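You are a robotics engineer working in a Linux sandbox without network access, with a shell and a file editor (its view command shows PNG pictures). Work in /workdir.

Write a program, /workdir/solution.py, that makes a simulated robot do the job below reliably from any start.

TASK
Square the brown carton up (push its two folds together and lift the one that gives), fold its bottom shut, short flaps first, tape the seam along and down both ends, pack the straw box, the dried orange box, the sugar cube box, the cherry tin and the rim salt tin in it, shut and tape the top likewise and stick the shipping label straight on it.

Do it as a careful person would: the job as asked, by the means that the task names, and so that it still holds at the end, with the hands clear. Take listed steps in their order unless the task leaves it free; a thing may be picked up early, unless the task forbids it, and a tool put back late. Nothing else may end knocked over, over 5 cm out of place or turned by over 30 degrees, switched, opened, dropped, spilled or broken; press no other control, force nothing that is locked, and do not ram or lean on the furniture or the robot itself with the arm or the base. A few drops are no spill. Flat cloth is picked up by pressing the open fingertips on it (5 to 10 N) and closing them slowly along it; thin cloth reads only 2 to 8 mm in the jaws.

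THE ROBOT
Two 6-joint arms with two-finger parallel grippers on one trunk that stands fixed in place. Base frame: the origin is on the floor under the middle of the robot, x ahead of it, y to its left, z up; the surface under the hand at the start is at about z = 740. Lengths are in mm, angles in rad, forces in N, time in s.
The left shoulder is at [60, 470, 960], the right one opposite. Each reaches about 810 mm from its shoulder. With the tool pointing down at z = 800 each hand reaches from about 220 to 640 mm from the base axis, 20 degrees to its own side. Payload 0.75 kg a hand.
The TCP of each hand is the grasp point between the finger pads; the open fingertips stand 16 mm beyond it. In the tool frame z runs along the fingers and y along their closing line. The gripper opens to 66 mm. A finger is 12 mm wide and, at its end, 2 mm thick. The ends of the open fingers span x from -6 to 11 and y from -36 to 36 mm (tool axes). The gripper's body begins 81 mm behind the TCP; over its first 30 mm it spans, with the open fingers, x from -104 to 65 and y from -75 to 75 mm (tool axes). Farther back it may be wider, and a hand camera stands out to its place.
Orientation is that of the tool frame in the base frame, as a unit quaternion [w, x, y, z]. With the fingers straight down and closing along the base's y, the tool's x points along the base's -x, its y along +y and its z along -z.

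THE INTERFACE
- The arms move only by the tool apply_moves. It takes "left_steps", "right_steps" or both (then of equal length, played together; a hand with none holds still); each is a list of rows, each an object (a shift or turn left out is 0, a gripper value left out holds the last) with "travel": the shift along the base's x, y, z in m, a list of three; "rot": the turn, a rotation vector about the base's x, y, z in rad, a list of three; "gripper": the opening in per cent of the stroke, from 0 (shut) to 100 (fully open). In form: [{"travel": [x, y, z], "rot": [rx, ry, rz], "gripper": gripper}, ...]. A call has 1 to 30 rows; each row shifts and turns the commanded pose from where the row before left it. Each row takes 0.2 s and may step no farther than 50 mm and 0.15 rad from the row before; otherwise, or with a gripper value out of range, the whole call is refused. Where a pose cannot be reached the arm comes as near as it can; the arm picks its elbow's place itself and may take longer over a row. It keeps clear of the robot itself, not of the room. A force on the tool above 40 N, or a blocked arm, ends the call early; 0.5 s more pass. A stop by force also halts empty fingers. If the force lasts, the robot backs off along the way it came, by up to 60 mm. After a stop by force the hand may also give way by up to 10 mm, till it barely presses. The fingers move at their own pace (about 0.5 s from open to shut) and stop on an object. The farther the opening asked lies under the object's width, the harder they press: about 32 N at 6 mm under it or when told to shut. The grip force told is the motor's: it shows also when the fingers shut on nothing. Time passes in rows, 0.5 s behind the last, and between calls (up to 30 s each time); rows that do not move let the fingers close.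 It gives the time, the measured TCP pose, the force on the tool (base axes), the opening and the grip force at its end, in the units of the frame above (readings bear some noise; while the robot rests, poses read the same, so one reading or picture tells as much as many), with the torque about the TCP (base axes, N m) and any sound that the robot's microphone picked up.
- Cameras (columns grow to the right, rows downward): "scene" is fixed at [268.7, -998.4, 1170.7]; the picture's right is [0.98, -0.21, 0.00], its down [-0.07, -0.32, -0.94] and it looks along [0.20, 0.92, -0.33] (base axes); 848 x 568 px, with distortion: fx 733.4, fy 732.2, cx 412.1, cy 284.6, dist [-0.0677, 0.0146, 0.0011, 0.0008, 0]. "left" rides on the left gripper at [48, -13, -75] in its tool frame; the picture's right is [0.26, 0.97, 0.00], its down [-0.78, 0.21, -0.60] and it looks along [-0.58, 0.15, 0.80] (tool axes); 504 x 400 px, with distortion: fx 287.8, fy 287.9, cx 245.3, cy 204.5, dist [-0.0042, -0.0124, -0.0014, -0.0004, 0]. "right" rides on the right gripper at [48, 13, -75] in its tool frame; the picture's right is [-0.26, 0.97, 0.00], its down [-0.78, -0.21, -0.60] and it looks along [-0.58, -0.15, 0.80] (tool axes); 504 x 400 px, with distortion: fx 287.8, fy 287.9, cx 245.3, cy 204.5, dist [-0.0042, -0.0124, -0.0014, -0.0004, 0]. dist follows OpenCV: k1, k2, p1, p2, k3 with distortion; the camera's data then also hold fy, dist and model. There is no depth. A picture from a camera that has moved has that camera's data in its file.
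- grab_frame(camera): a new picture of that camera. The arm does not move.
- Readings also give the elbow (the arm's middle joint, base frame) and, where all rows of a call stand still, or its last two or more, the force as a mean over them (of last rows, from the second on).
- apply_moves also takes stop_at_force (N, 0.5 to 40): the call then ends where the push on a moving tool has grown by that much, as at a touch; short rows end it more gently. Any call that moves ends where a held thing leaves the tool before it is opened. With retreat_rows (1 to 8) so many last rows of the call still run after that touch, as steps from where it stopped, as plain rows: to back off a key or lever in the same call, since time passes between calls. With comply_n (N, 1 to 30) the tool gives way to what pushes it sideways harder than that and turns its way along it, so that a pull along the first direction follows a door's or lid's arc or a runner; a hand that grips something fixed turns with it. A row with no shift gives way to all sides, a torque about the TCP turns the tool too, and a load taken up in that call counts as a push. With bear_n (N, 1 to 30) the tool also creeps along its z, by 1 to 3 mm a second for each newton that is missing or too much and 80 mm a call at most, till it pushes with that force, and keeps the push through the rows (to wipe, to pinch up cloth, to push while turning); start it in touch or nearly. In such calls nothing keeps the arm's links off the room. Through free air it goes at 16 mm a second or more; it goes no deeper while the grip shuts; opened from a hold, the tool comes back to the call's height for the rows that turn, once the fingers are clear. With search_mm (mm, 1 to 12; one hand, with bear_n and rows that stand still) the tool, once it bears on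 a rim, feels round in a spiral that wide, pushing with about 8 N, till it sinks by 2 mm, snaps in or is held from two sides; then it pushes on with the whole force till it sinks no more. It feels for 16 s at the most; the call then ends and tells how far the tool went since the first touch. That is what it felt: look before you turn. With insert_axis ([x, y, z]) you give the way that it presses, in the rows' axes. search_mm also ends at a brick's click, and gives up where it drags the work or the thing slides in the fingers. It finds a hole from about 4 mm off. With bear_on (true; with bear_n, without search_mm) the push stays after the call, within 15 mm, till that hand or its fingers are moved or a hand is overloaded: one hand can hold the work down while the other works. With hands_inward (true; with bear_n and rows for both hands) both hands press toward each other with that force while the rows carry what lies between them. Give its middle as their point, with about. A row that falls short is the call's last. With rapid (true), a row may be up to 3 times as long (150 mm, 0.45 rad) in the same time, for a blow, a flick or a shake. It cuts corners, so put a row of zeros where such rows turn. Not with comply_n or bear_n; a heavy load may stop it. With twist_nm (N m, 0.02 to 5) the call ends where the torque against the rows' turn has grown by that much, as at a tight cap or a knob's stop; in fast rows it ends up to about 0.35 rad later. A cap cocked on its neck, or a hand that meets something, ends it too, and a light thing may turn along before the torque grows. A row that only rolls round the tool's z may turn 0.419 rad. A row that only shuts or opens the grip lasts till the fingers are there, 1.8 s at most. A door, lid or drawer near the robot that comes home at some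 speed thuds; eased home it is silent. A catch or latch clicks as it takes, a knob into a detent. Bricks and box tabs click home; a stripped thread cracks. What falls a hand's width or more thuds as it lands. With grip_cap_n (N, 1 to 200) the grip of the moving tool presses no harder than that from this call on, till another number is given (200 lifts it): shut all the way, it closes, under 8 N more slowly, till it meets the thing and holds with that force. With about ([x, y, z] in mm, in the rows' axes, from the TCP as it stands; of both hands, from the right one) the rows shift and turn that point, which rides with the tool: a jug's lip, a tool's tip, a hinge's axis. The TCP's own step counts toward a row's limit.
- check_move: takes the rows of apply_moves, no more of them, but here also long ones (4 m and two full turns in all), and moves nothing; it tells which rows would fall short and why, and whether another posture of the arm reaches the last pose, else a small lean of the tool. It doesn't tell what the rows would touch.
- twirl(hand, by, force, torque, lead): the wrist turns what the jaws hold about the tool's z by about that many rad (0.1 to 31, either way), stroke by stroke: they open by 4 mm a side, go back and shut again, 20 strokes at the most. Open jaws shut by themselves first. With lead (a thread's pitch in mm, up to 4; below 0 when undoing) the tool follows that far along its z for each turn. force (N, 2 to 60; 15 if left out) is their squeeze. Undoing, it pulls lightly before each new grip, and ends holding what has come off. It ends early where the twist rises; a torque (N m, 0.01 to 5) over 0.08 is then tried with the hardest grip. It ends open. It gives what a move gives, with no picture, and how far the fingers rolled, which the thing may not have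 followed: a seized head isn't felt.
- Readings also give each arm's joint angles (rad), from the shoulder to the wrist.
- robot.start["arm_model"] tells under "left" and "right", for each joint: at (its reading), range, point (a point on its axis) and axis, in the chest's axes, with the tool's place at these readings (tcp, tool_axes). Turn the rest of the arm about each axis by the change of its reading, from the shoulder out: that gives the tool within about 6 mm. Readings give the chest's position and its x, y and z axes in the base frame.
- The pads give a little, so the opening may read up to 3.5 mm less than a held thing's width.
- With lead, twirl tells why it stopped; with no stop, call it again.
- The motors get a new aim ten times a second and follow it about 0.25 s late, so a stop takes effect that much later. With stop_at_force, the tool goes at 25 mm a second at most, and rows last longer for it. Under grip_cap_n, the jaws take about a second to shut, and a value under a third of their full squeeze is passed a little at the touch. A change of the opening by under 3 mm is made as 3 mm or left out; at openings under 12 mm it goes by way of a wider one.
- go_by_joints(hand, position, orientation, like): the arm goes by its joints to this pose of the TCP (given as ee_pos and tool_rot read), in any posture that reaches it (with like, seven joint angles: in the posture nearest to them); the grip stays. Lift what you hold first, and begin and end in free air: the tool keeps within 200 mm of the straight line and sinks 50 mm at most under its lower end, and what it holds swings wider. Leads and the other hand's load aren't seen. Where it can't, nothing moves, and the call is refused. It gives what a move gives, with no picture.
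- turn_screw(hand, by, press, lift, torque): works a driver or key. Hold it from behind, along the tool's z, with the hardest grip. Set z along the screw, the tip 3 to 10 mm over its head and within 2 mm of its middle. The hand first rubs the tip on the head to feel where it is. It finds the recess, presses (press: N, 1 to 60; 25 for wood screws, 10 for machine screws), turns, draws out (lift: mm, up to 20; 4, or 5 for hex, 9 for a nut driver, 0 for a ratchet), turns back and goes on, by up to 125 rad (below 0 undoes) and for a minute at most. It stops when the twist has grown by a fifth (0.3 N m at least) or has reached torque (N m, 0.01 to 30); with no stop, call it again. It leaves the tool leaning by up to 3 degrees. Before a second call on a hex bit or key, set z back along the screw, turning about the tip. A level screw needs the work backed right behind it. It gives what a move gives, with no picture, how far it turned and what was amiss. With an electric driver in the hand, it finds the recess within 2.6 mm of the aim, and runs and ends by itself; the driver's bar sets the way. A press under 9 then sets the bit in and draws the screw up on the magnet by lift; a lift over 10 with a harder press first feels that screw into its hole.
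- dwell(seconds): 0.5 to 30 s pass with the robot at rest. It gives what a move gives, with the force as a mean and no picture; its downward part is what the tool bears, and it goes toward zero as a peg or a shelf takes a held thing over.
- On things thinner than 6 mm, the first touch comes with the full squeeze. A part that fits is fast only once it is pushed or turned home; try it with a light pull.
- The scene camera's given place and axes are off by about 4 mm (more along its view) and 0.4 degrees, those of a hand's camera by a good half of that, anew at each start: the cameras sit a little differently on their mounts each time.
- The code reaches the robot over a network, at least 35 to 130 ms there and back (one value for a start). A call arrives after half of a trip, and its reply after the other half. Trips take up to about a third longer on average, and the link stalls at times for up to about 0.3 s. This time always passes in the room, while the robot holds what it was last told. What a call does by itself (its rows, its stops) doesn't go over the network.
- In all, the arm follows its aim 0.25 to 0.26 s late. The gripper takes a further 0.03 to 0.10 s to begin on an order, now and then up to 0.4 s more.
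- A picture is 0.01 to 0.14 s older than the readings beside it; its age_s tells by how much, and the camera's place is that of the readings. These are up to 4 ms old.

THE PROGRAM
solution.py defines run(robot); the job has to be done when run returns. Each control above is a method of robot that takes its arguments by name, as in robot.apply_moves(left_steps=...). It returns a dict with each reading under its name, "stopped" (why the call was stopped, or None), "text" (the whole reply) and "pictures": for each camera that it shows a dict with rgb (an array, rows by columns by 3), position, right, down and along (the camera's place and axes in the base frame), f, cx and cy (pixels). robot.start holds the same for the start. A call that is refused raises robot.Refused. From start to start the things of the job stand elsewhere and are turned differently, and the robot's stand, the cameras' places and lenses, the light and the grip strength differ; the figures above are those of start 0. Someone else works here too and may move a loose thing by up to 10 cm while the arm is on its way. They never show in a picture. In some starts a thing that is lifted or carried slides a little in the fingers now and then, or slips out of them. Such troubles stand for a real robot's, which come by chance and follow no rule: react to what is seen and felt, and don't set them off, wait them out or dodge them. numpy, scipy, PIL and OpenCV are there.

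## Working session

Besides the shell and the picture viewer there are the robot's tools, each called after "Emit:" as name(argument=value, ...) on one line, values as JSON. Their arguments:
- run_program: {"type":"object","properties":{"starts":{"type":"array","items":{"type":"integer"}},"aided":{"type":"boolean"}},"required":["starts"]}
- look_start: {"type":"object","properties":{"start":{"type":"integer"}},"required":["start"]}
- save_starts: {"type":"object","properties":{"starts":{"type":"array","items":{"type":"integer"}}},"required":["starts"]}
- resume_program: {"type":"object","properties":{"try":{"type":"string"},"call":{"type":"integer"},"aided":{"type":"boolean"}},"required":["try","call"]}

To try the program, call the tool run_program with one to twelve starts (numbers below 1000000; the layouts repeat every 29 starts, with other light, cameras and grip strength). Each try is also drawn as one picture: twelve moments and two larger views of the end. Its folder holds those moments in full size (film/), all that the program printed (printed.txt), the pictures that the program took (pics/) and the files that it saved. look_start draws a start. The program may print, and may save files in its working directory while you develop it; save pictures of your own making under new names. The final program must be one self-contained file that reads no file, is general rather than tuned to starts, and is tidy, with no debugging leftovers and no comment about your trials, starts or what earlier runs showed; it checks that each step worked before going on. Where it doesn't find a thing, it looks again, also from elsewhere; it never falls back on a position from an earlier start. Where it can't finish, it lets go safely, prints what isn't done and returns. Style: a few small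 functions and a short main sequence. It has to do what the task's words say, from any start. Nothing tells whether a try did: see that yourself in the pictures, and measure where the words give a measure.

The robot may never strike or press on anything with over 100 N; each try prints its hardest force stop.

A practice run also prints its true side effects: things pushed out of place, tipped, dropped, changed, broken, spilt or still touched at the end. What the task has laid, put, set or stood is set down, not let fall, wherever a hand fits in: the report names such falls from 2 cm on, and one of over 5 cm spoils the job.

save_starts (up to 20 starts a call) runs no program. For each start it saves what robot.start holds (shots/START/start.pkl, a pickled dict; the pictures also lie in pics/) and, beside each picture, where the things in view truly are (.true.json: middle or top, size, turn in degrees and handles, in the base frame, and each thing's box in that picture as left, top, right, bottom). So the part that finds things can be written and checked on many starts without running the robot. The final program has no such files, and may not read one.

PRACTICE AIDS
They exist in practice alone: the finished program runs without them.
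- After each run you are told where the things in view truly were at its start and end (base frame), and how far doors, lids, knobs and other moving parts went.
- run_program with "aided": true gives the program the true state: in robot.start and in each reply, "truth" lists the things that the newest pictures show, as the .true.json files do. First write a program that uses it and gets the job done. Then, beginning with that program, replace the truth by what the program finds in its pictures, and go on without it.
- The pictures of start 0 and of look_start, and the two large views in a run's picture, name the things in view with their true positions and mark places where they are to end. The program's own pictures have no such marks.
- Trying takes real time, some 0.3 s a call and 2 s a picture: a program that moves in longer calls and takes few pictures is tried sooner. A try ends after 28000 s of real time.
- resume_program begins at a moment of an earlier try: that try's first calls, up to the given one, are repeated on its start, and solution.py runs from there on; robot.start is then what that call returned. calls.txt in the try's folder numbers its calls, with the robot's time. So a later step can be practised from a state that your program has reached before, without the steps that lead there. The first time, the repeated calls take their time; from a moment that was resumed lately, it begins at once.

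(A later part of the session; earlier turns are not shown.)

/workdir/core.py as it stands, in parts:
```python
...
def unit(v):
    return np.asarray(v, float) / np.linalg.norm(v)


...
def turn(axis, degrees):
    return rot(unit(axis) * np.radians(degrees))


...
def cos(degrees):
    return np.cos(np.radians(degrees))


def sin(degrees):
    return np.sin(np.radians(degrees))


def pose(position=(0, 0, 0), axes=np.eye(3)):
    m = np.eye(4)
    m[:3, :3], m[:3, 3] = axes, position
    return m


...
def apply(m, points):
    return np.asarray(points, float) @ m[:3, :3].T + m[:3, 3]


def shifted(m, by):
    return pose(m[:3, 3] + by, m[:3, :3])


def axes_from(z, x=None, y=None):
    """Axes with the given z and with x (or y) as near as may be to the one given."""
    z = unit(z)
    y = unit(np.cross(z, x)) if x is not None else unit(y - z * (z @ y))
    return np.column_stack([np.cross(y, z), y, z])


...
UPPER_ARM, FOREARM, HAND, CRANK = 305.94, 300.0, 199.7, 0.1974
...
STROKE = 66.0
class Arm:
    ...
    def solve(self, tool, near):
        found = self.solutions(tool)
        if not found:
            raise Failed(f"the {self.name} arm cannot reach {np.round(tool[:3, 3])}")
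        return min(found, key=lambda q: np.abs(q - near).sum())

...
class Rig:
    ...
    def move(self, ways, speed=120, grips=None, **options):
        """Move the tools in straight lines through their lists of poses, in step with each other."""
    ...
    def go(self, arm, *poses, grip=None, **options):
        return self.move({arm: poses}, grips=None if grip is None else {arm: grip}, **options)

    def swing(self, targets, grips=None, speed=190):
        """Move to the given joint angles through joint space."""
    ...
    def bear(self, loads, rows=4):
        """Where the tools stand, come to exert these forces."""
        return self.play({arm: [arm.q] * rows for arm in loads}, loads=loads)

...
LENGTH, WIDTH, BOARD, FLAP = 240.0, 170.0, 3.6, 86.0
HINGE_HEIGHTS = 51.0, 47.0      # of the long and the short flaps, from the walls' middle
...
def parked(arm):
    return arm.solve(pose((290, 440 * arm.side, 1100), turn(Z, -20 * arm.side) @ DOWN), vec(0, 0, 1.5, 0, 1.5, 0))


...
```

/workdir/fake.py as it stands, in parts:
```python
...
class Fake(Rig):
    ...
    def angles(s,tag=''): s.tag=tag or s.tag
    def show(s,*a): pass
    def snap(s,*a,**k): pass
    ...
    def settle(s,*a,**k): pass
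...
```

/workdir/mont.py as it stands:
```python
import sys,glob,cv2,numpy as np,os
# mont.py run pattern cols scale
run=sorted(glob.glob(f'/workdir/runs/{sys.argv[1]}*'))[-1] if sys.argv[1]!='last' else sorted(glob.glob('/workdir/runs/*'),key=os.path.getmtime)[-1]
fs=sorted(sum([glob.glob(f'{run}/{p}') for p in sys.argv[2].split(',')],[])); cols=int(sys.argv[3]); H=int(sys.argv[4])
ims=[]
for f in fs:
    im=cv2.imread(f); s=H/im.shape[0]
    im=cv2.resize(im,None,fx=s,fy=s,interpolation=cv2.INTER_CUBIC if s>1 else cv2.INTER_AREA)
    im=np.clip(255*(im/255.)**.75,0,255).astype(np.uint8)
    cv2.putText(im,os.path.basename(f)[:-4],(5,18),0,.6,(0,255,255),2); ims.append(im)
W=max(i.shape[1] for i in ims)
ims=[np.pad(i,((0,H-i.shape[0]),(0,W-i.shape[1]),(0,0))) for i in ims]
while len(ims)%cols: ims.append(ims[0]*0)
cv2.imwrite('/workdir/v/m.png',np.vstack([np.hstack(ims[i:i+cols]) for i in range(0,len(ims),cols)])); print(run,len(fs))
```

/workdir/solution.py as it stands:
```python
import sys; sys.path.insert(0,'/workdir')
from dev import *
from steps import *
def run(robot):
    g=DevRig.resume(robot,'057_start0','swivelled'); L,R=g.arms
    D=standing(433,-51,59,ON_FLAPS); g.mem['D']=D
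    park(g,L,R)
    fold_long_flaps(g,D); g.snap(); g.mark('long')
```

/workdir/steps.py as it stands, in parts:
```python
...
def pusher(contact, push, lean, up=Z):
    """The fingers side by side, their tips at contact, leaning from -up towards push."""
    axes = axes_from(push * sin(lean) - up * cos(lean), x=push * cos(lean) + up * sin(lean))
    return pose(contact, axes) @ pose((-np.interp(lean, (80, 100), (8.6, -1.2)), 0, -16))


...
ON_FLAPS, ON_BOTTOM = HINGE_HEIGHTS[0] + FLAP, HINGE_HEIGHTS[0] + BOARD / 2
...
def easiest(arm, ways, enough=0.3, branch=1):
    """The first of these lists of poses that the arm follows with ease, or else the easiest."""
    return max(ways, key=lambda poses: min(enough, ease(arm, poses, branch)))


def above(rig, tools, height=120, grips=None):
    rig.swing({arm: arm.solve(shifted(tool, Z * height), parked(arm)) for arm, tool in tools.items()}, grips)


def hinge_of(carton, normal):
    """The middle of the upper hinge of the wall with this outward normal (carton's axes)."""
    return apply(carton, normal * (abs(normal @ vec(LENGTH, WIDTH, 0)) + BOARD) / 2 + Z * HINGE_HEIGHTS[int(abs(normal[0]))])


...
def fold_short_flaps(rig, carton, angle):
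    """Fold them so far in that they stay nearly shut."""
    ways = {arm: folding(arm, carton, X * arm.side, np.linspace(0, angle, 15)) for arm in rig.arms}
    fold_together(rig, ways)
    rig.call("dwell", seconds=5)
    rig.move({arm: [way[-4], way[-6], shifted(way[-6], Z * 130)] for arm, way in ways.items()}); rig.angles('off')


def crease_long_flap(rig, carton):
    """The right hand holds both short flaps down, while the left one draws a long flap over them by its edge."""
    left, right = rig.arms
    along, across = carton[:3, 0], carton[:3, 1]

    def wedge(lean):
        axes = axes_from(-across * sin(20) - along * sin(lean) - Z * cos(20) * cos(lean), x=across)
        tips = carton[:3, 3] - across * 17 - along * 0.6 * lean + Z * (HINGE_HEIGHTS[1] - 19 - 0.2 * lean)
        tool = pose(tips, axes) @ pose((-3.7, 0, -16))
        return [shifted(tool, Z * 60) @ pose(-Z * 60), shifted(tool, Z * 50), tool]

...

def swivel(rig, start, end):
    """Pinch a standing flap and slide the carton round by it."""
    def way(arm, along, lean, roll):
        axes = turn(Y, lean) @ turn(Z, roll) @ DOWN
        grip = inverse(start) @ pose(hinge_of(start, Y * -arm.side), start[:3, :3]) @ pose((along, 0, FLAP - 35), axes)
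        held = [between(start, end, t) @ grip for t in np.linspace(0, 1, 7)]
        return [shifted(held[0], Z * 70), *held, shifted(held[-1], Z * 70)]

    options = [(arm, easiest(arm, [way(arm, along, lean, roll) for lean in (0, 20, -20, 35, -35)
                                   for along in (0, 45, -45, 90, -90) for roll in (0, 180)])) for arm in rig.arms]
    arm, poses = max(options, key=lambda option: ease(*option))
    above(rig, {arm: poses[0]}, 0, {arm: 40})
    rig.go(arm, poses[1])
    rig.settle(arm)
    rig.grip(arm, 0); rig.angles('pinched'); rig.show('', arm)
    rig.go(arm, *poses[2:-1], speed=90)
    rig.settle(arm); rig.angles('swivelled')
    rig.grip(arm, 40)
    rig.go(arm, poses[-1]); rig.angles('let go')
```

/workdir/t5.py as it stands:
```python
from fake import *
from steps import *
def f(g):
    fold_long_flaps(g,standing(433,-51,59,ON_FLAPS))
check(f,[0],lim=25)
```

View /workdir/v/m.png

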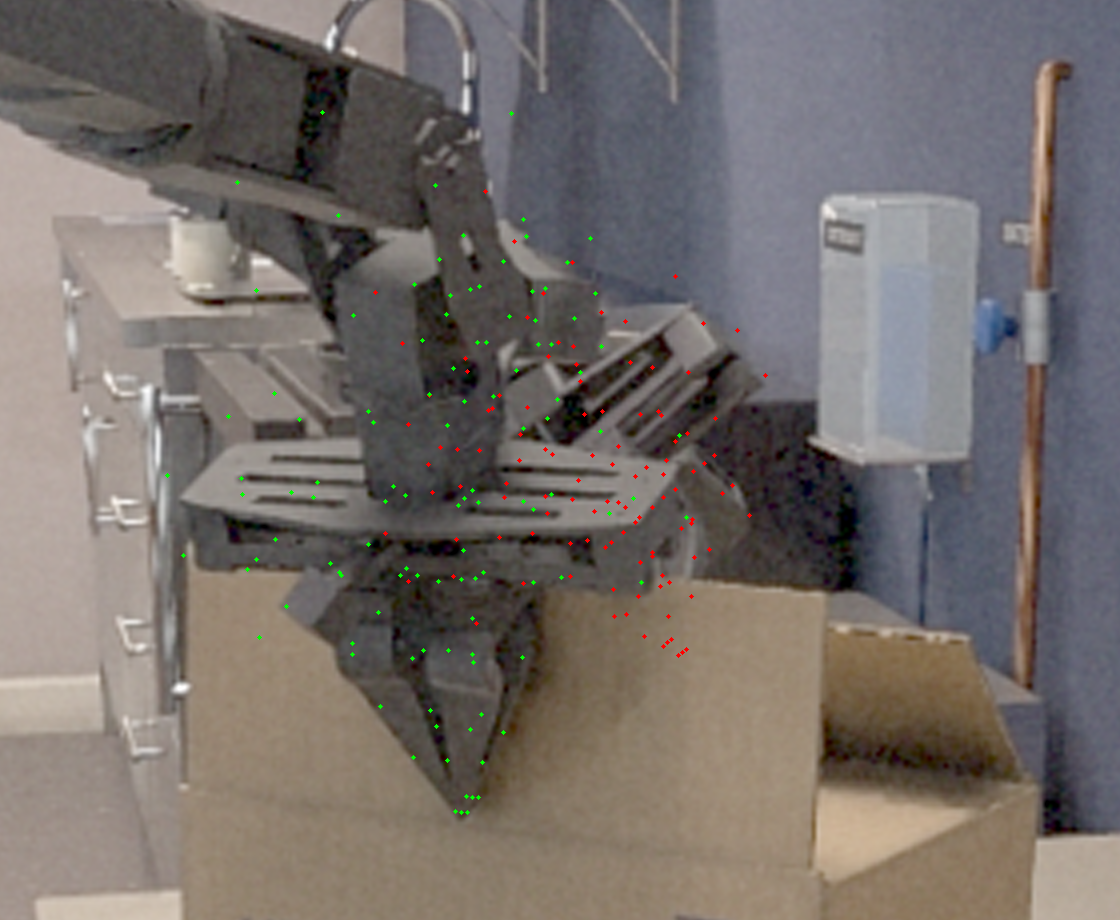

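```bash
cd /workdir
python3 - <<'E'
s=open('steps.py').read()
old=s[s.index("def crease_long_flap("):s.index("def swivel(")]
new='''def wedge(arm, carton):
    """The poses by which the open fingers go between the short flaps, and so hold both down."""
    along, across = carton[:3, 0], carton[:3, 1]

    def way(lean):
        axes = axes_from(-across * sin(20) - along * sin(lean) - Z * cos(20) * cos(lean), x=across)
        tips = carton[:3, 3] - across * 17 - along * 0.6 * lean + Z * (HINGE_HEIGHTS[1] - 19 - 0.2 * lean)
        tool = pose(tips, axes) @ pose((-3.7, 0, -16))
        return [shifted(tool, Z * 60) @ pose(-Z * 60), shifted(tool, Z * 50), tool]

    return easiest(arm, [way(lean) for lean in (0, 15, 28)])


def dragging(arm, carton, along):
    """The poses by which level fingers, lying on a long flap's edge, draw it shut in steps of 5 degrees."""
    inward = carton[:3, 1] * arm.side

    def way(askew):
        def on_edge(angle):
            edge = hinge_of(carton, Y * -arm.side) + carton[:3, 0] * along + (Z * cos(angle) + inward * sin(angle)) * FLAP
            axes = pusher(edge, turn(Z, askew) @ inward, np.interp(angle, (10, 45, 90), (82, 73, 63)))[:3, :3]
            return pose(edge + Z * BOARD / 2 * sin(angle), axes) @ pose((8, 0, 8))

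        shutting = [on_edge(angle) for angle in range(0, 91, 5)]
        return [shifted(shutting[0], Z * 50), shifted(shutting[0], Z * 12), *shutting]

    return easiest(arm, [way(askew) for askew in (20, 35, 50)])


def fold_long_flaps(rig, carton):
    """Shut one over the short flaps, then the other. The left hand stays on the seam."""
    left, right = rig.arms
    hold, first, second = wedge(right, carton), dragging(left, carton, 90), dragging(right, carton, -40)
    above(rig, {right: hold[0], left: first[0]}, 0, {right: STROKE, left: 0}); rig.angles('above')
    rig.move({right: hold[1:2], left: first[1:2]})
    rig.settle(left, right)
    rig.go(right, hold[2], speed=60); rig.angles('wedged')
    rig.go(left, first[2], speed=20, loads={left: -Z * 9})
    rig.go(left, *first[3:10], speed=50); rig.angles('drag'); rig.show('', left)
    rig.go(right, hold[1], hold[0])
    rig.go(left, *first[10:], speed=50); rig.angles('first shut'); rig.show('', left)
    aside = shifted(first[-1], -unit(first[-1][:3, 2] * (1, 1, 0)) * 42)
    rig.go(left, aside, speed=30, loads={left: -Z * 7}); rig.angles('aside'); rig.show('', left)
    above(rig, {right: second[0]}, 0, {right: 0})
    rig.go(right, second[1])
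    rig.settle(right)
    rig.go(right, second[2], speed=20, loads={right: -Z * 9})
    rig.go(right, *second[3:10], speed=50); rig.angles('drag'); rig.show('', right); rig.snap()
    rig.go(right, *second[10:], speed=50); rig.angles('second shut'); rig.show('', right)
    rig.go(left, first[-1], speed=30); rig.angles('on seam')
    rig.bear({left: -Z * 14, right: Z * 0}); rig.angles('clamped'); rig.show('', left); rig.snap()
    rig.go(right, shifted(second[-1], Z * 30), shifted(second[-1], Z * 120 + carton[:3, 1] * 60))
    rig.angles('off'); rig.show('', left)


'''
s=s.replace(old,new)
open('steps.py','w').write(s)
E
python3 t5.py
```

```text
   r-jointstep@aside 0:13 
   l-jointstep@ 0:13 
   arms@wedged 0:-0 
```

Emit:
resume_program(try="057_start0", call=104, aided=true)

```text
start 0: the program ran to its end; ended at 273 s after 25 calls; force stops 0; side effects: kit carton left bottom is still touched; kit carton back is still touched; kit carton back bottom is still touched; picture: runs/064_start0/film.png
truly, at the start (base frame, mm): brown carton middle [475.0, 35.0, 742.0], turned -90.0 degrees; straw box middle [310.0, 156.0, 753.0], turned -89.0 degrees; brown carton inside top [430.0, 35.0, 828.0], turned -90.0 degrees; dried orange box middle [402.0, 339.0, 757.0], turned -90.0 degrees; sugar cube box middle [507.0, 465.0, 755.0], turned -127.0 degrees; cherry tin middle [587.0, 300.0, 760.0], turned 159.0 degrees; rim salt tin middle [646.0, 207.0, 754.0], turned -94.0 degrees; shipping label middle [565.0, -505.0, 815.0], turned -90.0 degrees; brown carton left bottom flap middle [385.0, 70.0, 749.0], turned to 0.0 degrees (shut 90.0, open 0.0); brown carton left wall middle [475.0, 70.0, 749.0], turned to 2.0 degrees (shut 90.0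, open 0.0); brown carton front bottom flap middle [381.0, 35.0, 742.0], turned to 0.0 degrees (shut 90.0, open 0.0); brown carton back bottom flap middle [381.0, -135.0, 752.0], turned to 0.0 degrees (shut 90.0, open 0.0); brown carton right bottom flap middle [385.0, -170.0, 745.0], turned to -0.0 degrees (shut 90.0, open 0.0); brown carton left top flap middle [565.0, 70.0, 749.0], turned to 0.0 degrees (shut 90.0, open 0.0); brown carton back wall middle [475.0, -135.0, 752.0], turned to 178.0 degrees (shut 90.0, open 0.0); brown carton front top flap middle [569.0, 35.0, 742.0], turned to 0.0 degrees (shut 90.0, open 0.0)
truly, at the end (base frame, mm): brown carton middle [452.0, -63.0, 878.0], turned -1.0 degrees; straw box middle [310.0, 156.0, 753.0], turned -89.0 degrees; brown carton inside top [453.0, 24.0, 922.0], turned -1.0 degrees; dried orange box middle [402.0, 339.0, 757.0], turned -90.0 degrees; sugar cube box middle [507.0, 465.0, 755.0], turned -127.0 degrees; cherry tin middle [587.0, 300.0, 760.0], turned 159.0 degrees; rim salt tin middle [646.0, 207.0, 754.0], turned -94.0 degrees; shipping label middle [565.0, -505.0, 815.0], turned -90.0 degrees; brown carton left bottom flap middle [376.0, 25.0, 918.0], turned to 96.8 degrees (shut 90.0, open 0.0); brown carton left wall middle [334.0, 27.0, 876.0], turned to 88.9 degrees (shut 90.0, open 0.0); brown carton front bottom flap middle [451.0, -62.0, 971.0], turned to 1.4 degrees (shut 90.0, open 0.0); brown carton back bottom flap middle [457.0, 68.0, 928.0], turned to 90.3 degrees (shut 90.0, open 0.0); brown carton left top flap middle [335.0, 27.0, 786.0], turned to -0.1 degrees (shut 90.0, open 0.0); brown carton back wall middle [459.0, 111.0, 878.0], turned to 91.1 degrees (shut 90.0,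 open 0.0); brown carton right bottom flap middle [534.0, 23.0, 926.0], turned to 90.0 degrees (shut 90.0, open 0.0); brown carton front top flap middle [454.0, -57.0, 784.0], turned to 7.7 degrees (shut 90.0, open 0.0)
truly, parts that move: brown carton left bottom flap turns from 90 (shut) to 0 (open) degrees: 0 at the start, 0 to 103.3 on the way, 96.8 at the end; brown carton left wall turns from 90 (shut) to 0 (open) degrees: 2 at the start, 2 to 88.9 on the way, 88.9 at the end; brown carton front bottom flap turns from 90 (shut) to 0 (open) degrees: 0 at the start, 0 to 10.6 on the way, 1.4 at the end; brown carton back bottom flap turns from 90 (shut) to 0 (open) degrees: 0 at the start, 0 to 90.3 on the way, 90.3 at the end; brown carton right bottom flap turns from 90 (shut) to 0 (open) degrees: -0 at the start, -0 to 100.8 on the way, 90 at the end; brown carton left top flap turns from 90 (shut) to 0 (open) degrees: 0 at the start, -0.1 to 0 on the way, -0.1 at the end; brown carton back wall turns from 90 (shut) to 0 (open) degrees: 178 at the start, 91.1 to 178 on the way, 91.1 at the end; brown carton front top flap turns from 90 (shut) to 0 (open) degrees: 0 at the start, -2.4 to 7.7 on the way, 7.7 at the end
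#106 above front [384.0, -123.0, 876.0] -31.0 90 in [439.0, -48.0, 921.0] -84.0 lB=78 lw=87.7 rB=81 rw=87.7
#111 wedged front [382.0, -122.0, 876.0] -30.0 90 in [439.0, -48.0, 921.0] -84.0 lB=102 lw=87.7 rB=99 rw=87.7
#113 drag front [381.0, -121.0, 877.0] -31.0 90 in [439.0, -48.0, 921.0] -84.0 kB=38 lB=103 lw=87.9 rB=101 rw=87.9
#113  l p[ 371   17 1005] e[-1.9 -1.1  0.1] er[-0.4  1.2 -0. ] F[-4  2 11] w0.0 q[0.6 0.4 1.7 1.6 1.1 1.1]
#115 first shut front [377.0, -121.0, 876.0] -32.0 90 in [439.0, -48.0, 921.0] -84.0 kB=90 fT=4 lB=90 lw=87.7 rB=90
#115  l p[351 -15 935] e[-2.8 -0.6  1.8] er[-0.4  0.2 -0.5] F[-8 10 15] w0.0 q[0.8 0.5 1.6 1.4 0.9 1.2]
#116 aside front [378.0, -83.0, 877.0] -35.0 90 in [439.0, -48.0, 921.0] -84.0 kB=90 fT=-1 lB=90 lw=87.8 rB=90 rw=87.8
#116  l p[358  25 935] e[-3.8 -2.1  2. ] er[-0.2 -0.  -0.6] F[  7 -10   4] w0.0 q[0.7 0.5 1.7 1.4 1.  1.1]
#122 drag front [399.0, -68.0, 876.0] -26.0 90 in [439.0, -48.0, 921.0] -84.0 kB=90 fB=11 fT=-2 lB=91 lw=87.7 rB=90 rw=87.7
#122  r p[449 -98 990] e[ -1.1  -4.1 -15.5] er[-1.   0.9  0.1] F[-8 -9  3] w0.0 q[0.5 0.3 1.9 1.8 0.9 0.9]
#124 second shut front [431.0, -40.0, 876.0] -9.0 90 in [439.0, -48.0, 921.0] -84.0 kB=90 fB=1 fT=-2 lB=92 lw=87.7 rB=90 rw=87.7
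#124  r p[464 -65 912] e[ -5.   -3.4 -20.9] er[-1.5  1.7  0.3] F[-8 -6  2] w0.0 q[0.5 0.5 1.7 1.6 0.7 1.1]
#125 on seam front [454.0, -55.0, 876.0] 0.0 90 in [439.0, -48.0, 921.0] -84.0 kB=90 fB=1 fT=5 lB=96 lw=87.7 rB=90 rw=87.7
#126 clamped front [454.0, -56.0, 876.0] 0.0 90 in [439.0, -48.0, 921.0] -84.0 kB=90 fB=1 fT=5 lB=96 lw=87.7 rB=90 rw=87.7
#126  l p[367  -5 932] e[13.   9.2 -1.3] er[0.3 1.4 2.1] F[-4 20 21] w0.0 q[0.7 0.5 1.6 1.4 0.9 1.2]
#128 off front [452.0, -62.0, 878.0] -1.0 90 in [439.0, -48.0, 921.0] -84.0 kB=90 kT=-5 fB=1 fT=8 lB=97 lw=88.9 rB=90
#128  l p[361 -10 932] e[ 7.   4.5 -1.2] er[0.1 0.2 1. ] F[-1  8 20] w0.0 q[0.7 0.5 1.6 1.4 0.9 1.2]
== mark long at call 129
```

```bash
cd /workdir
python3 - <<'E'
s=open('steps.py').read()
old=s[s.index("    aside = shifted(first[-1]"):s.index("def swivel(")]
new='''    helping = pose(apply(carton, (-30, -18, ON_BOTTOM)), hold[2][:3, :3]) @ pose((-8.6, 0, -16))
    rig.go(right, shifted(helping, Z * 12), grip=20)
    press(rig, right, helping, 7); rig.angles('helping'); rig.show()
    aside = shifted(first[-1], carton[:3, 1] * -42)
    lift(rig, left)
    rig.go(left, shifted(aside, Z * 14))
    press(rig, left, aside, 7); rig.angles('aside'); rig.show('', left)
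    lift(rig, right, 130)
    above(rig, {right: second[0]}, 0, {right: 0})
    rig.go(right, second[1])
    press(rig, right, second[2], 9)
    rig.go(right, *second[3:10], speed=50); rig.angles('drag'); rig.show('', right); rig.snap()
    rig.go(right, *second[10:], speed=50); rig.angles('second shut'); rig.show('', right)
    lift(rig, left); rig.angles('left off')
    rig.go(left, shifted(holding_seam(carton, 50), Z * 14))
    press(rig, left, holding_seam(carton, 50), 12); rig.angles('clamped'); rig.show('', left); rig.snap()
    lift(rig, right, 120)
    rig.angles('off'); rig.show('', left)


def holding_seam(carton, along):
    """The left hand lying low, its fingertips over the seam."""
    return pusher(apply(carton, (along, 10, ON_BOTTOM)), turn(Z, 30) @ carton[:3, 1], 66)


def press(rig, arm, tool, force):
    """From just above, come down on something and push on it."""
    rig.settle(arm, within=2)
    rig.go(arm, tool, speed=25)
    rig.bear({arm: -Z * force}, 3)


def lift(rig, arm, height=14):
    rig.bear({arm: 0 * Z}, 2)
    rig.go(arm, shifted(arm.goal, Z * height))


'''
s=s.replace(old,new)
s=s.replace("    rig.go(left, first[2], speed=20, loads={left: -Z * 9})\n","    press(rig, left, first[2], 9)\n")
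open('steps.py','w').write(s)
E
python3 t5.py
```

```text
   FAIL@aside:the right arm  0 
   r-jointstep@ 0:13 
   l-jointstep@ 0:13 
   arms@wedged 0:-0 
```

Emit:
resume_program(try="057_start0", call=104, aided=true)

```text
start 0: the program crashed; ended at 264 s after 24 calls; force stops 0; side effects: kit carton back bottom is still touched; picture: runs/065_start0/film.png
truly, at the start (base frame, mm): brown carton middle [475.0, 35.0, 742.0], turned -90.0 degrees; straw box middle [310.0, 156.0, 753.0], turned -89.0 degrees; brown carton inside top [430.0, 35.0, 828.0], turned -90.0 degrees; dried orange box middle [402.0, 339.0, 757.0], turned -90.0 degrees; sugar cube box middle [507.0, 465.0, 755.0], turned -127.0 degrees; cherry tin middle [587.0, 300.0, 760.0], turned 159.0 degrees; rim salt tin middle [646.0, 207.0, 754.0], turned -94.0 degrees; shipping label middle [565.0, -505.0, 815.0], turned -90.0 degrees; brown carton left bottom flap middle [385.0, 70.0, 749.0], turned to 0.0 degrees (shut 90.0, open 0.0); brown carton left wall middle [475.0, 70.0, 749.0], turned to 2.0 degrees (shut 90.0, open 0.0); brown carton front bottom flap middle [381.0, 35.0, 742.0], turned to 0.0 degrees (shut 90.0, open 0.0); brown carton back bottom flap middle [381.0, -135.0, 752.0], turned to 0.0 degrees (shut 90.0, open 0.0); brown carton right bottom flap middle [385.0, -170.0, 745.0], turned to -0.0 degrees (shut 90.0, open 0.0); brown carton left top flap middle [565.0, 70.0, 749.0], turned to 0.0 degrees (shut 90.0, open 0.0); brown carton back wall middle [475.0, -135.0, 752.0], turned to 178.0 degrees (shut 90.0, open 0.0); brown carton front top flap middle [569.0, 35.0, 742.0], turned to 0.0 degrees (shut 90.0, open 0.0)
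truly, at the end (base frame, mm): brown carton middle [381.0, -123.0, 876.0], turned -32.0 degrees; straw box middle [310.0, 156.0, 753.0], turned -89.0 degrees; brown carton inside top [427.0, -50.0, 921.0], turned -32.0 degrees; dried orange box middle [402.0, 339.0, 757.0], turned -90.0 degrees; sugar cube box middle [507.0, 465.0, 755.0], turned -127.0 degrees; cherry tin middle [587.0, 300.0, 760.0], turned 159.0 degrees; rim salt tin middle [646.0, 207.0, 754.0], turned -94.0 degrees; shipping label middle [565.0, -505.0, 815.0], turned -90.0 degrees; brown carton left bottom flap middle [362.0, -10.0, 923.0], turned to 90.0 degrees (shut 90.0, open 0.0); brown carton back bottom flap middle [454.0, -15.0, 927.0], turned to 90.3 degrees (shut 90.0, open 0.0); brown carton right bottom flap middle [496.0, -92.0, 923.0], turned to 90.0 degrees (shut 90.0, open 0.0); brown carton left wall middle [326.0, 14.0, 876.0], turned to 88.5 degrees (shut 90.0, open 0.0); brown carton back wall middle [477.0, 22.0, 876.0], turned to 91.5 degrees (shut 90.0, open 0.0); brown carton front bottom flap middle [381.0, -123.0, 970.0], turned to 0.1 degrees (shut 90.0, open 0.0); brown carton right wall middle [532.0, -115.0, 876.0], turned to 88.5 degrees (shut 90.0, open 0.0); brown carton left top flap middle [326.0, 14.0, 786.0], turned to -0.0 degrees (shut 90.0, open 0.0)
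truly, parts that move: brown carton left bottom flap turns from 90 (shut) to 0 (open) degrees: 0 at the start, 0 to 104.8 on the way, 90 at the end; brown carton left wall turns from 90 (shut) to 0 (open) degrees: 2 at the start, 2 to 88.7 on the way, 88.5 at the end; brown carton front bottom flap turns from 90 (shut) to 0 (open) degrees: 0 at the start, 0 to 0.1 on the way, 0.1 at the end; brown carton back bottom flap turns from 90 (shut) to 0 (open) degrees: 0 at the start, 0 to 90.3 on the way, 90.3 at the end; brown carton right bottom flap turns from 90 (shut) to 0 (open) degrees: -0 at the start, -0 to 94.8 on the way, 90 at the end; brown carton left top flap turns from 90 (shut) to 0 (open) degrees: 0 at the start, 0 to 0 on the way, -0 at the end; brown carton back wall turns from 90 (shut) to 0 (open) degrees: 178 at the start, 91.3 to 178 on the way, 91.5 at the end; brown carton front top flap turns from 90 (shut) to 0 (open) degrees: 0 at the start, 0 to 4.1 on the way, 4.1 at the end
#106 above front [384.0, -123.0, 876.0] -31.0 90 in [439.0, -48.0, 921.0] -84.0 lB=78 lw=87.7 rB=81 rw=87.7
#111 wedged front [384.0, -123.0, 876.0] -31.0 90 in [439.0, -48.0, 921.0] -84.0 lB=103 lw=87.7 rB=93 rw=87.7
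#116 drag front [384.0, -122.0, 877.0] -31.0 90 in [439.0, -48.0, 921.0] -84.0 kB=37 lB=105 lw=88.0 rB=95 rw=88.0
#116  l p[ 372   17 1007] e[-1.  -0.9  1.4] er[-0.4  0.9  0.1] F[-4  2 10] w0.0 q[0.6 0.4 1.7 1.6 1.1 1.1]
#118 first shut front [381.0, -124.0, 876.0] -32.0 90 in [439.0, -48.0, 921.0] -84.0 kB=90 fT=4 lB=90 lw=88.7 rB=90
#118  l p[352 -15 935] e[-2.3 -0.8  2.1] er[-0.7  0.5 -0.6] F[-5  7 16] w0.0 q[0.8 0.5 1.6 1.4 0.9 1.2]
#122 helping front [381.0, -124.0, 876.0] -32.0 90 in [439.0, -48.0, 921.0] -84.0 kB=90 lB=90 lw=88.5 rB=90 rw=88.5
#122  l p[353 -16 935] e[-1.2 -1.1  1.4] er[-0.7  0.3 -0.4] F[-4  4 15] w0.0 q[0.8 0.5 1.6 1.4 0.9 1.2]
#122  r p[470 -50 945] e[ 0.2 -1.2 -2.4] er[ 0.2  0.2 -0.4] F[-9 -8  9] w20.0 q[ 0.7  0.6  1.1  0.2  1.1 -0.3]
#127 aside front [381.0, -124.0, 876.0] -32.0 90 in [439.0, -48.0, 921.0] -84.0 kB=90 lB=90 lw=88.5 rB=90 rw=88.5
#127  l p[377  22 938] e[1.5 0.  5.1] er[-1.2  0.3  0.5] F[ 2 -2 15] w0.0 q[0.7 0.5 1.7 1.4 1.  1.1]
Traceback (most recent call last):
  File "solution.py", line 8, in run
    fold_long_flaps(g,D); g.snap(); g.mark('long')
    ~~~~~~~~~~~~~~~^^^^^
  File "/workdir/steps.py", line 238, in fold_long_flaps
    lift(rig, right, 130)
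    ~~~~^^^^^^^^^^^^^^^^^
  File "/workdir/steps.py", line 265, in lift
    rig.go(arm, shifted(arm.goal, Z * height))
    ~~~~~~^^^^^^^^^^^^^^^^^^^^^^^^^^^^^^^^^^^^
  File "/workdir/core.py", line 267, in go
    return self.move({arm: poses}, grips=None if grip is None else {arm: grip}, **options)
           ~~~~~~~~~^^^^^^^^^^^^^^^^^^^^^^^^^^^^^^^^^^^^^^^^^^^^^^^^^^^^^^^^^^^^^^^^^^^^^^
  File "/workdir/core.py", line 263, in move
    tracks[arm].append(arm.solve(between(start, end, (i + 1) / count), tracks[arm][-1]))
                       ~~~~~~~~~^^^^^^^^^^^^^^^^^^^^^^^^^^^^^^^^^^^^^^^^^^^^^^^^^^^^^^^
  File "/workdir/core.py", line 145, in solve
    raise Failed(f"the {self.name} arm cannot reach {np.round(tool[:3, 3])}")
core.Failed: the right arm cannot reach [ 469.  -49. 1078.]
```

```bash
cd /workdir && python3 - <<'E'
s=open('steps.py').read()
s=s.replace('''def above(rig, tools, height=120, grips=None):
    rig.swing({arm: arm.solve(shifted(tool, Z * height), parked(arm)) for arm, tool in tools.items()}, grips)
''','''def higher(arm, tool, height):
    """So much higher, and nearer to the shoulder where the arm would not reach."""
    out = apply(tool, -Z * HAND) + Z * height - arm.shoulder
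    excess = np.linalg.norm(out[:2]) - np.sqrt(max(598 ** 2 - out[2] ** 2, 0))
    return shifted(tool, Z * height - unit(out * (1, 1, 0)) * max(excess, 0))


def above(rig, tools, height=120, grips=None):
    rig.swing({arm: arm.solve(higher(arm, tool, height), parked(arm)) for arm, tool in tools.items()}, grips)
''')
s=s.replace("rig.go(arm, shifted(arm.goal, Z * height))","rig.go(arm, higher(arm, arm.goal, min(height, 40)), higher(arm, arm.goal, height))")
s=s.replace("shifted(way[-6], Z * 130)","higher(arm, way[-6], 130)")
open('steps.py','w').write(s)
E
python3 t5.py
```

```text
   r-jointstep@aside 0:10 
   r-reach@aside 0:7 
   l-jointstep@left off 0:13 
   arms@wedged 0:-0 
```

Emit:
resume_program(try="057_start0", call=104, aided=true)

```text
start 0: the program ran to its end; ended at 293 s after 44 calls; force stops 0; side effects: kit carton back bottom is still touched; kit carton front bottom is still touched; picture: runs/066_start0/film.png
truly, at the start (base frame, mm): brown carton middle [475.0, 35.0, 742.0], turned -90.0 degrees; straw box middle [310.0, 156.0, 753.0], turned -89.0 degrees; brown carton inside top [430.0, 35.0, 828.0], turned -90.0 degrees; dried orange box middle [402.0, 339.0, 757.0], turned -90.0 degrees; sugar cube box middle [507.0, 465.0, 755.0], turned -127.0 degrees; cherry tin middle [587.0, 300.0, 760.0], turned 159.0 degrees; rim salt tin middle [646.0, 207.0, 754.0], turned -94.0 degrees; shipping label middle [565.0, -505.0, 815.0], turned -90.0 degrees; brown carton left bottom flap middle [385.0, 70.0, 749.0], turned to 0.0 degrees (shut 90.0, open 0.0); brown carton left wall middle [475.0, 70.0, 749.0], turned to 2.0 degrees (shut 90.0, open 0.0); brown carton front bottom flap middle [381.0, 35.0, 742.0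], turned to 0.0 degrees (shut 90.0, open 0.0); brown carton back bottom flap middle [381.0, -135.0, 752.0], turned to 0.0 degrees (shut 90.0, open 0.0); brown carton right bottom flap middle [385.0, -170.0, 745.0], turned to -0.0 degrees (shut 90.0, open 0.0); brown carton left top flap middle [565.0, 70.0, 749.0], turned to 0.0 degrees (shut 90.0, open 0.0); brown carton back wall middle [475.0, -135.0, 752.0], turned to 178.0 degrees (shut 90.0, open 0.0); brown carton front top flap middle [569.0, 35.0, 742.0], turned to 0.0 degrees (shut 90.0, open 0.0)
truly, at the end (base frame, mm): brown carton middle [376.0, -122.0, 876.0], turned -33.0 degrees; straw box middle [310.0, 156.0, 753.0], turned -89.0 degrees; brown carton inside top [423.0, -49.0, 921.0], turned -33.0 degrees; dried orange box middle [402.0, 339.0, 757.0], turned -90.0 degrees; sugar cube box middle [507.0, 465.0, 755.0], turned -127.0 degrees; cherry tin middle [587.0, 300.0, 760.0], turned 159.0 degrees; rim salt tin middle [646.0, 207.0, 754.0], turned -94.0 degrees; shipping label middle [565.0, -505.0, 815.0], turned -90.0 degrees; brown carton front bottom flap middle [399.0, -85.0, 927.0], turned to 90.3 degrees (shut 90.0, open 0.0); brown carton back bottom flap middle [452.0, -15.0, 927.0], turned to 90.1 degrees (shut 90.0, open 0.0); brown carton left wall middle [323.0, 16.0, 876.0], turned to 87.7 degrees (shut 90.0, open 0.0); brown carton back wall middle [475.0, 21.0, 876.0], turned to 92.3 degrees (shut 90.0, open 0.0); brown carton right bottom flap middle [493.0, -91.0, 923.0], turned to 90.2 degrees (shut 90.0, open 0.0); brown carton left top flap middle [323.0, 16.0, 786.0], turned to -0.0 degrees (shut 90.0, open 0.0); brown carton back top flap middle [475.0, 21.0, 783.0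], turned to 0.6 degrees (shut 90.0, open 0.0); brown carton front top flap middle [378.0, -119.0, 783.0], turned to 4.2 degrees (shut 90.0, open 0.0)
truly, parts that move: brown carton left bottom flap turns from 90 (shut) to 0 (open) degrees: 0 at the start, 0 to 101 on the way, 90 at the end; brown carton left wall turns from 90 (shut) to 0 (open) degrees: 2 at the start, 2 to 88.2 on the way, 87.7 at the end; brown carton front bottom flap turns from 90 (shut) to 0 (open) degrees: 0 at the start, -0.2 to 90.3 on the way, 90.3 at the end; brown carton back bottom flap turns from 90 (shut) to 0 (open) degrees: 0 at the start, 0 to 90.3 on the way, 90.1 at the end; brown carton right bottom flap turns from 90 (shut) to 0 (open) degrees: -0 at the start, -0 to 100.2 on the way, 90.2 at the end; brown carton left top flap turns from 90 (shut) to 0 (open) degrees: 0 at the start, 0 to 0 on the way, -0 at the end; brown carton back wall turns from 90 (shut) to 0 (open) degrees: 178 at the start, 91.8 to 178 on the way, 92.3 at the end; brown carton front top flap turns from 90 (shut) to 0 (open) degrees: 0 at the start, 0 to 4.2 on the way, 4.2 at the end
#106 above front [384.0, -123.0, 876.0] -31.0 90 in [439.0, -48.0, 921.0] -84.0 lB=78 lw=87.7 rB=81 rw=87.7
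#111 wedged front [383.0, -122.0, 876.0] -31.0 90 in [439.0, -48.0, 921.0] -84.0 lB=100 lw=87.7 rB=98 rw=87.7
#115 drag front [383.0, -122.0, 877.0] -31.0 90 in [439.0, -48.0, 921.0] -84.0 kB=36 lB=101 lw=87.9 rB=100 rw=87.9
#115  l p[ 371   17 1008] e[-2.3 -0.8  2.9] er[-0.6  0.8 -0. ] F[-4  1 11] w0.0 q[0.6 0.4 1.7 1.6 1.1 1.1]
#117 first shut front [377.0, -121.0, 876.0] -33.0 90 in [439.0, -48.0, 921.0] -84.0 kB=90 kT=1 fT=4 lB=90 lw=87.8 rB=90
#117  l p[351 -15 935] e[-3.6 -0.1  1.6] er[-0.6  0.3 -0.4] F[-7  8 15] w0.0 q[0.8 0.5 1.6 1.4 0.9 1.2]
#123 helping front [376.0, -121.0, 876.0] -33.0 90 in [439.0, -48.0, 921.0] -84.0 kB=90 lB=90 lw=87.7 rB=90 rw=87.7
#123  l p[350 -16 935] e[-3.9 -1.   1.3] er[-0.5  0.1 -0.6] F[-7  6 15] w0.0 q[0.8 0.5 1.6 1.4 0.9 1.2]
#123  r p[469 -50 946] e[-0.5 -1.3 -1.9] er[0.1 0.2 0.3] F[0 0 7] w20.0 q[ 0.7  0.6  1.1  0.2  1.1 -0.3]
#129 aside front [376.0, -121.0, 876.0] -33.0 90 in [439.0, -48.0, 921.0] -84.0 kB=90 lB=90 lw=87.7 rB=90 rw=87.7
#129  l p[377  21 938] e[ 1.  -0.6  5.1] er[-1.   0.1  0.3] F[-3  1 15] w0.0 q[0.7 0.5 1.7 1.4 1.  1.1]
#136 drag front [372.0, -128.0, 875.0] -33.0 90 in [439.0, -48.0, 921.0] -84.0 kB=90 kT=-4 fB=42 lB=90 lw=87.7 rB=90 rw=87.7
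#136  r p[ 450  -96 1002] e[ 0.4 -1.5 -3.4] er[ 0.1 -0.3 -0.1] F[-4 -3  9] w0.0 q[0.5 0.3 1.9 1.8 0.9 0.9]
#138 second shut front [376.0, -122.0, 876.0] -33.0 90 in [439.0, -48.0, 921.0] -84.0 kB=90 fB=88 lB=90 lw=87.7 rB=90 rw=87.7
#138  r p[470 -63 938] e[ 1.2 -0.8  4.8] er[ 1.1  0.  -0.3] F[-6 -5 14] w0.0 q[0.5 0.5 1.7 1.6 0.7 1.1]
#140 left off front [376.0, -122.0, 876.0] -33.0 90 in [439.0, -48.0, 921.0] -84.0 kB=90 fB=88 lB=90 lw=87.7 rB=90 rw=87.7
#144 clamped front [376.0, -122.0, 876.0] -33.0 90 in [439.0, -48.0, 921.0] -84.0 kB=90 fB=90 lB=90 lw=87.7 rB=90 rw=87.7
#144  l p[386 -18 938] e[ 0.6 -2.3  9.2] er[-1.6 -0.   0.9] F[ 3 -2 24] w0.0 q[0.7 0.5 1.7 1.7 0.8 1.1]
#147 off front [376.0, -122.0, 876.0] -33.0 90 in [423.0, -49.0, 921.0] -33.0 kB=90 fB=90 lB=90 lw=87.7 rB=90
#147  l p[385 -18 938] e[-0.  -2.4  9.3] er[-1.6  0.1  0.8] F[ 2 -2 25] w0.0 q[0.7 0.5 1.7 1.7 0.8 1.1]
== mark long at call 148
```

```bash
cd /workdir
cat gun.py t2.py; ls runs/023_start0 runs/024_start0 runs/025_start0 | head -60; ls start0/pics
```

```text
from ex import *
ROLLER=vec(142,-50,0)
def gun_at(roller,s,psi):
    u=-Z*cos(psi)-s*sin(psi); w=np.cross(Z,s)
    return pose(roller,axes_from(w,x=u))@pose(-ROLLER)
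def take_gun(g,G,u=-44,lean=0):
    R=g.right; H=pose((u,-17,-2),turn(Y,-lean)@DOWN); t=G@H
    g.swing({R:R.solve(shifted(t,Z*150),R.q)},{R:44}); g.go(R,shifted(t,Z*40)); g.settle(R); g.go(R,t,speed=50); g.settle(R); g.grip(R,0); g.show('grip',R)
    g.go(R,shifted(t,Z*30),speed=40); g.show('lift',R)
    return H
def gs(g,tag=''):
    t=g.truth['red tape gun']; print(g.n,tag,'gun',t['centre'],t['yaw'],t['tilt'],t.get('handles'),'red tape gun' in g.seen,[k for k in g.seen if 'tape' in k and 'gun' not in k])
from fake import *
from steps import *
from gun import gun_at
R=Arm('right',-1)
def ok(x,y,h,ztop,beta,sg,roll):
    s=sg*level(h+90); c=vec(x,y,ztop); H=pose((-44,-17,-2),turn(Y,-beta)@DOWN@turn(Z,roll))
    key=[(c-s*160-Z*50,-5),(c-s*136-Z*50,0),(c-s*136+Z*40,0),(c+Z*12,20),(c+s*124+Z*12,45),(c+s*136-Z*50,55),(c+s*150-Z*55,15),(c+s*150+Z*40,15)]
    path=[(a[0]+(b[0]-a[0])*t,a[1]+(b[1]-a[1])*t) for a,b in zip(key,key[1:]) for t in np.linspace(0,1,5)]
    for br in(1,-1):
        q=None
        for p,psi in path:
            S=[k for k in R.solutions(gun_at(p,s,psi)@H,.12) if k[4]*br>.2]
            if not S or (q is not None and np.abs(S[0]-q).max()>.9): break
            q=S[0]
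        else: return '+' if br>0 else '-'
    return '.'
print('columns heading -15..105 step 15 ; blocks beta -30,0,30,50;  * = both heights')
for roll in (0,180):
  for sg in (1,-1):
    for x,y in((380,-100),(380,0),(380,60),(450,-100),(450,0),(450,60),(500,0)):
        def c(h,b):
            a,d=(ok(x,y,h,z,b,sg,roll) for z in (932,846)); return '*' if a!='.' and d!='.' else 'h' if a!='.' else 'l' if d!='.' else '.'
        r='  '.join(''.join(c(h,b) for h in range(-15,106,15)) for b in(-30,0,30,50))
        if set(r)!=set('. '): print(roll,sg,x,f'{y:4d}',r)
runs/023_start0:
calls.txt
film
film.png
marks.pkl
p_051_scene.pkl
p_051_scene.png
p_053_scene.pkl
p_053_scene.png
p_056_scene.pkl
p_056_scene.png
p_065_left.pkl
p_065_left.png
p_069_left.pkl
p_069_left.png
p_070_scene.pkl
p_070_scene.png
p_072_left.pkl
p_072_left.png
p_073_scene.pkl
p_073_scene.png
pics
printed.txt
solution.py

runs/024_start0:
calls.txt
film
film.png
marks.pkl
p_062_left.pkl
p_062_left.png
p_065_left.pkl
p_065_left.png
p_068_left.pkl
p_068_left.png
p_071_left.pkl
p_071_left.png
pics
printed.txt
solution.py

runs/025_start0:
calls.txt
film
film.png
marks.pkl
p_066_left.pkl
p_066_left.png
p_068_left.pkl
p_068_left.png
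p_070_left.pkl
p_070_left.png
p_071_scene.pkl
p_071_scene.png
pics
printed.txt
solution.py
000_left.json
000_left.png
000_right.json
000_right.png
000_scene.json
000_scene.png
```

View /workdir/runs/066_start0/p_148_scene.png

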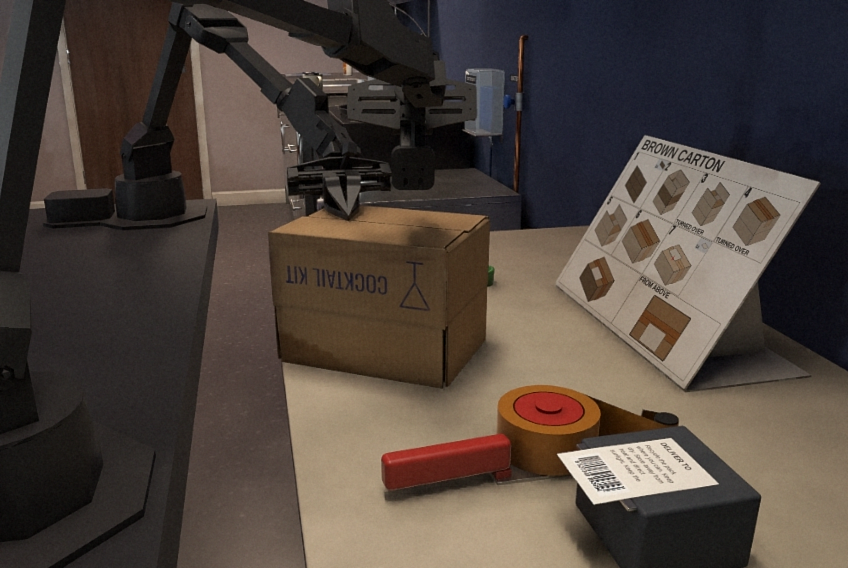

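```bash
cd /workdir && python3 mont.py 024 'p_06[258]_left.png,p_071_left.png' 2 520; cat runs/025_start0/solution.py; grep -n "" runs/025_start0/printed.txt | cut -c1-200 | tail -n 14
```

```text
/workdir/runs/024_start0 4
import sys; sys.path.insert(0,'/workdir')
from gun import *
def run(robot):
    g=DevRig.resume(robot,'023_start0','gun'); L,R=g.arms
    H=pose((-44,-17,-2),turn(Y,-8)@DOWN)
    s=-X; P=lambda x,z,psi:gun_at(vec(x,-120,z),s,psi)@H
    t=viewpoint(L,(480,90,900),(480,-120,750),-Z); g.swing({L:L.solve(t,L.q)})
    g.go(R,P(520,790,30)); g.settle(R); gs(g)
    for z in(768,762,756): g.go(R,P(520,z,30),speed=30); g.show(f'z{z}',R)
    g.go(R,P(470,756,30),speed=30); g.show('x',R)
    g.snap(L); gs(g)
    g.go(R,P(470,748,30),P(430,748,30),speed=30); g.show('x',R)
    g.snap(L); gs(g)
    g.go(R,P(410,800,30),speed=30); g.show('raise',R); g.snap(L); g.snap(); gs(g); print(g.seen)
1:61  gun [489.0, -118.0, 936.0] 1.0 90 [[428.0, -119.0, 1009.0]] True []
2:#62 z768 r p[ 454 -117  945] e[-1.9  0.8 -0.3] er[-0.   0.5  0.4] F[3 1 0] w21.8 q[0.4 0.5 1.8 1.9 1.2 0.2]
3:#63 z762 r p[ 455 -117  944] e[-1.   1.   3.9] er[ 0.5 -0.6  0.3] F[-2 -1  5] w21.8 q[0.4 0.5 1.8 1.9 1.2 0.2]
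4:#64 z756 r p[ 455 -117  943] e[-0.9  1.2  9. ] er[ 1.  -1.7  0.4] F[-3 -2  7] w21.8 q[0.4 0.6 1.8 1.9 1.2 0.1]
5:#65 x r p[ 406 -118  942] e[ 0.9 -0.4  8.7] er[ 1.1 -2.2  0. ] F[ 9  3 -2] w21.8 q[0.4 0.5 2.  2.  1.2 0. ]
6:66  gun [442.0, -118.0, 912.0] 2.0 91 [[377.0, -120.0, 982.0]] True []
7:#67 x r p[ 368 -119  939] e[ 2.4 -0.6 13.1] er[ 1.3 -3.5 -0.1] F[8 2 1] w21.8 q[ 0.5  0.4  2.2  2.1  1.2 -0.1]
8:68  gun [404.0, -119.0, 911.0] 1.0 90 [[337.0, -119.0, 978.0]] True []
9:#69 raise r p[ 345 -118  971] e[-0.9 -0.4 -6.9] er[-0.6  1.1  0.1] F[  8   4 -11] w21.8 q[0.5 0.2 2.2 2.  1.1 0.1]
10:71  gun [378.0, -120.0, 939.0] -3.0 88 [[318.0, -118.0, 1012.0]] True []
11:['straw box', 'brown carton inside', 'dried orange box', 'cherry tin', 'rim salt tin', 'shipping label', 'red tape gun', 'brown carton left wall', 'brown carton front top flap', 'brown carton left 
```

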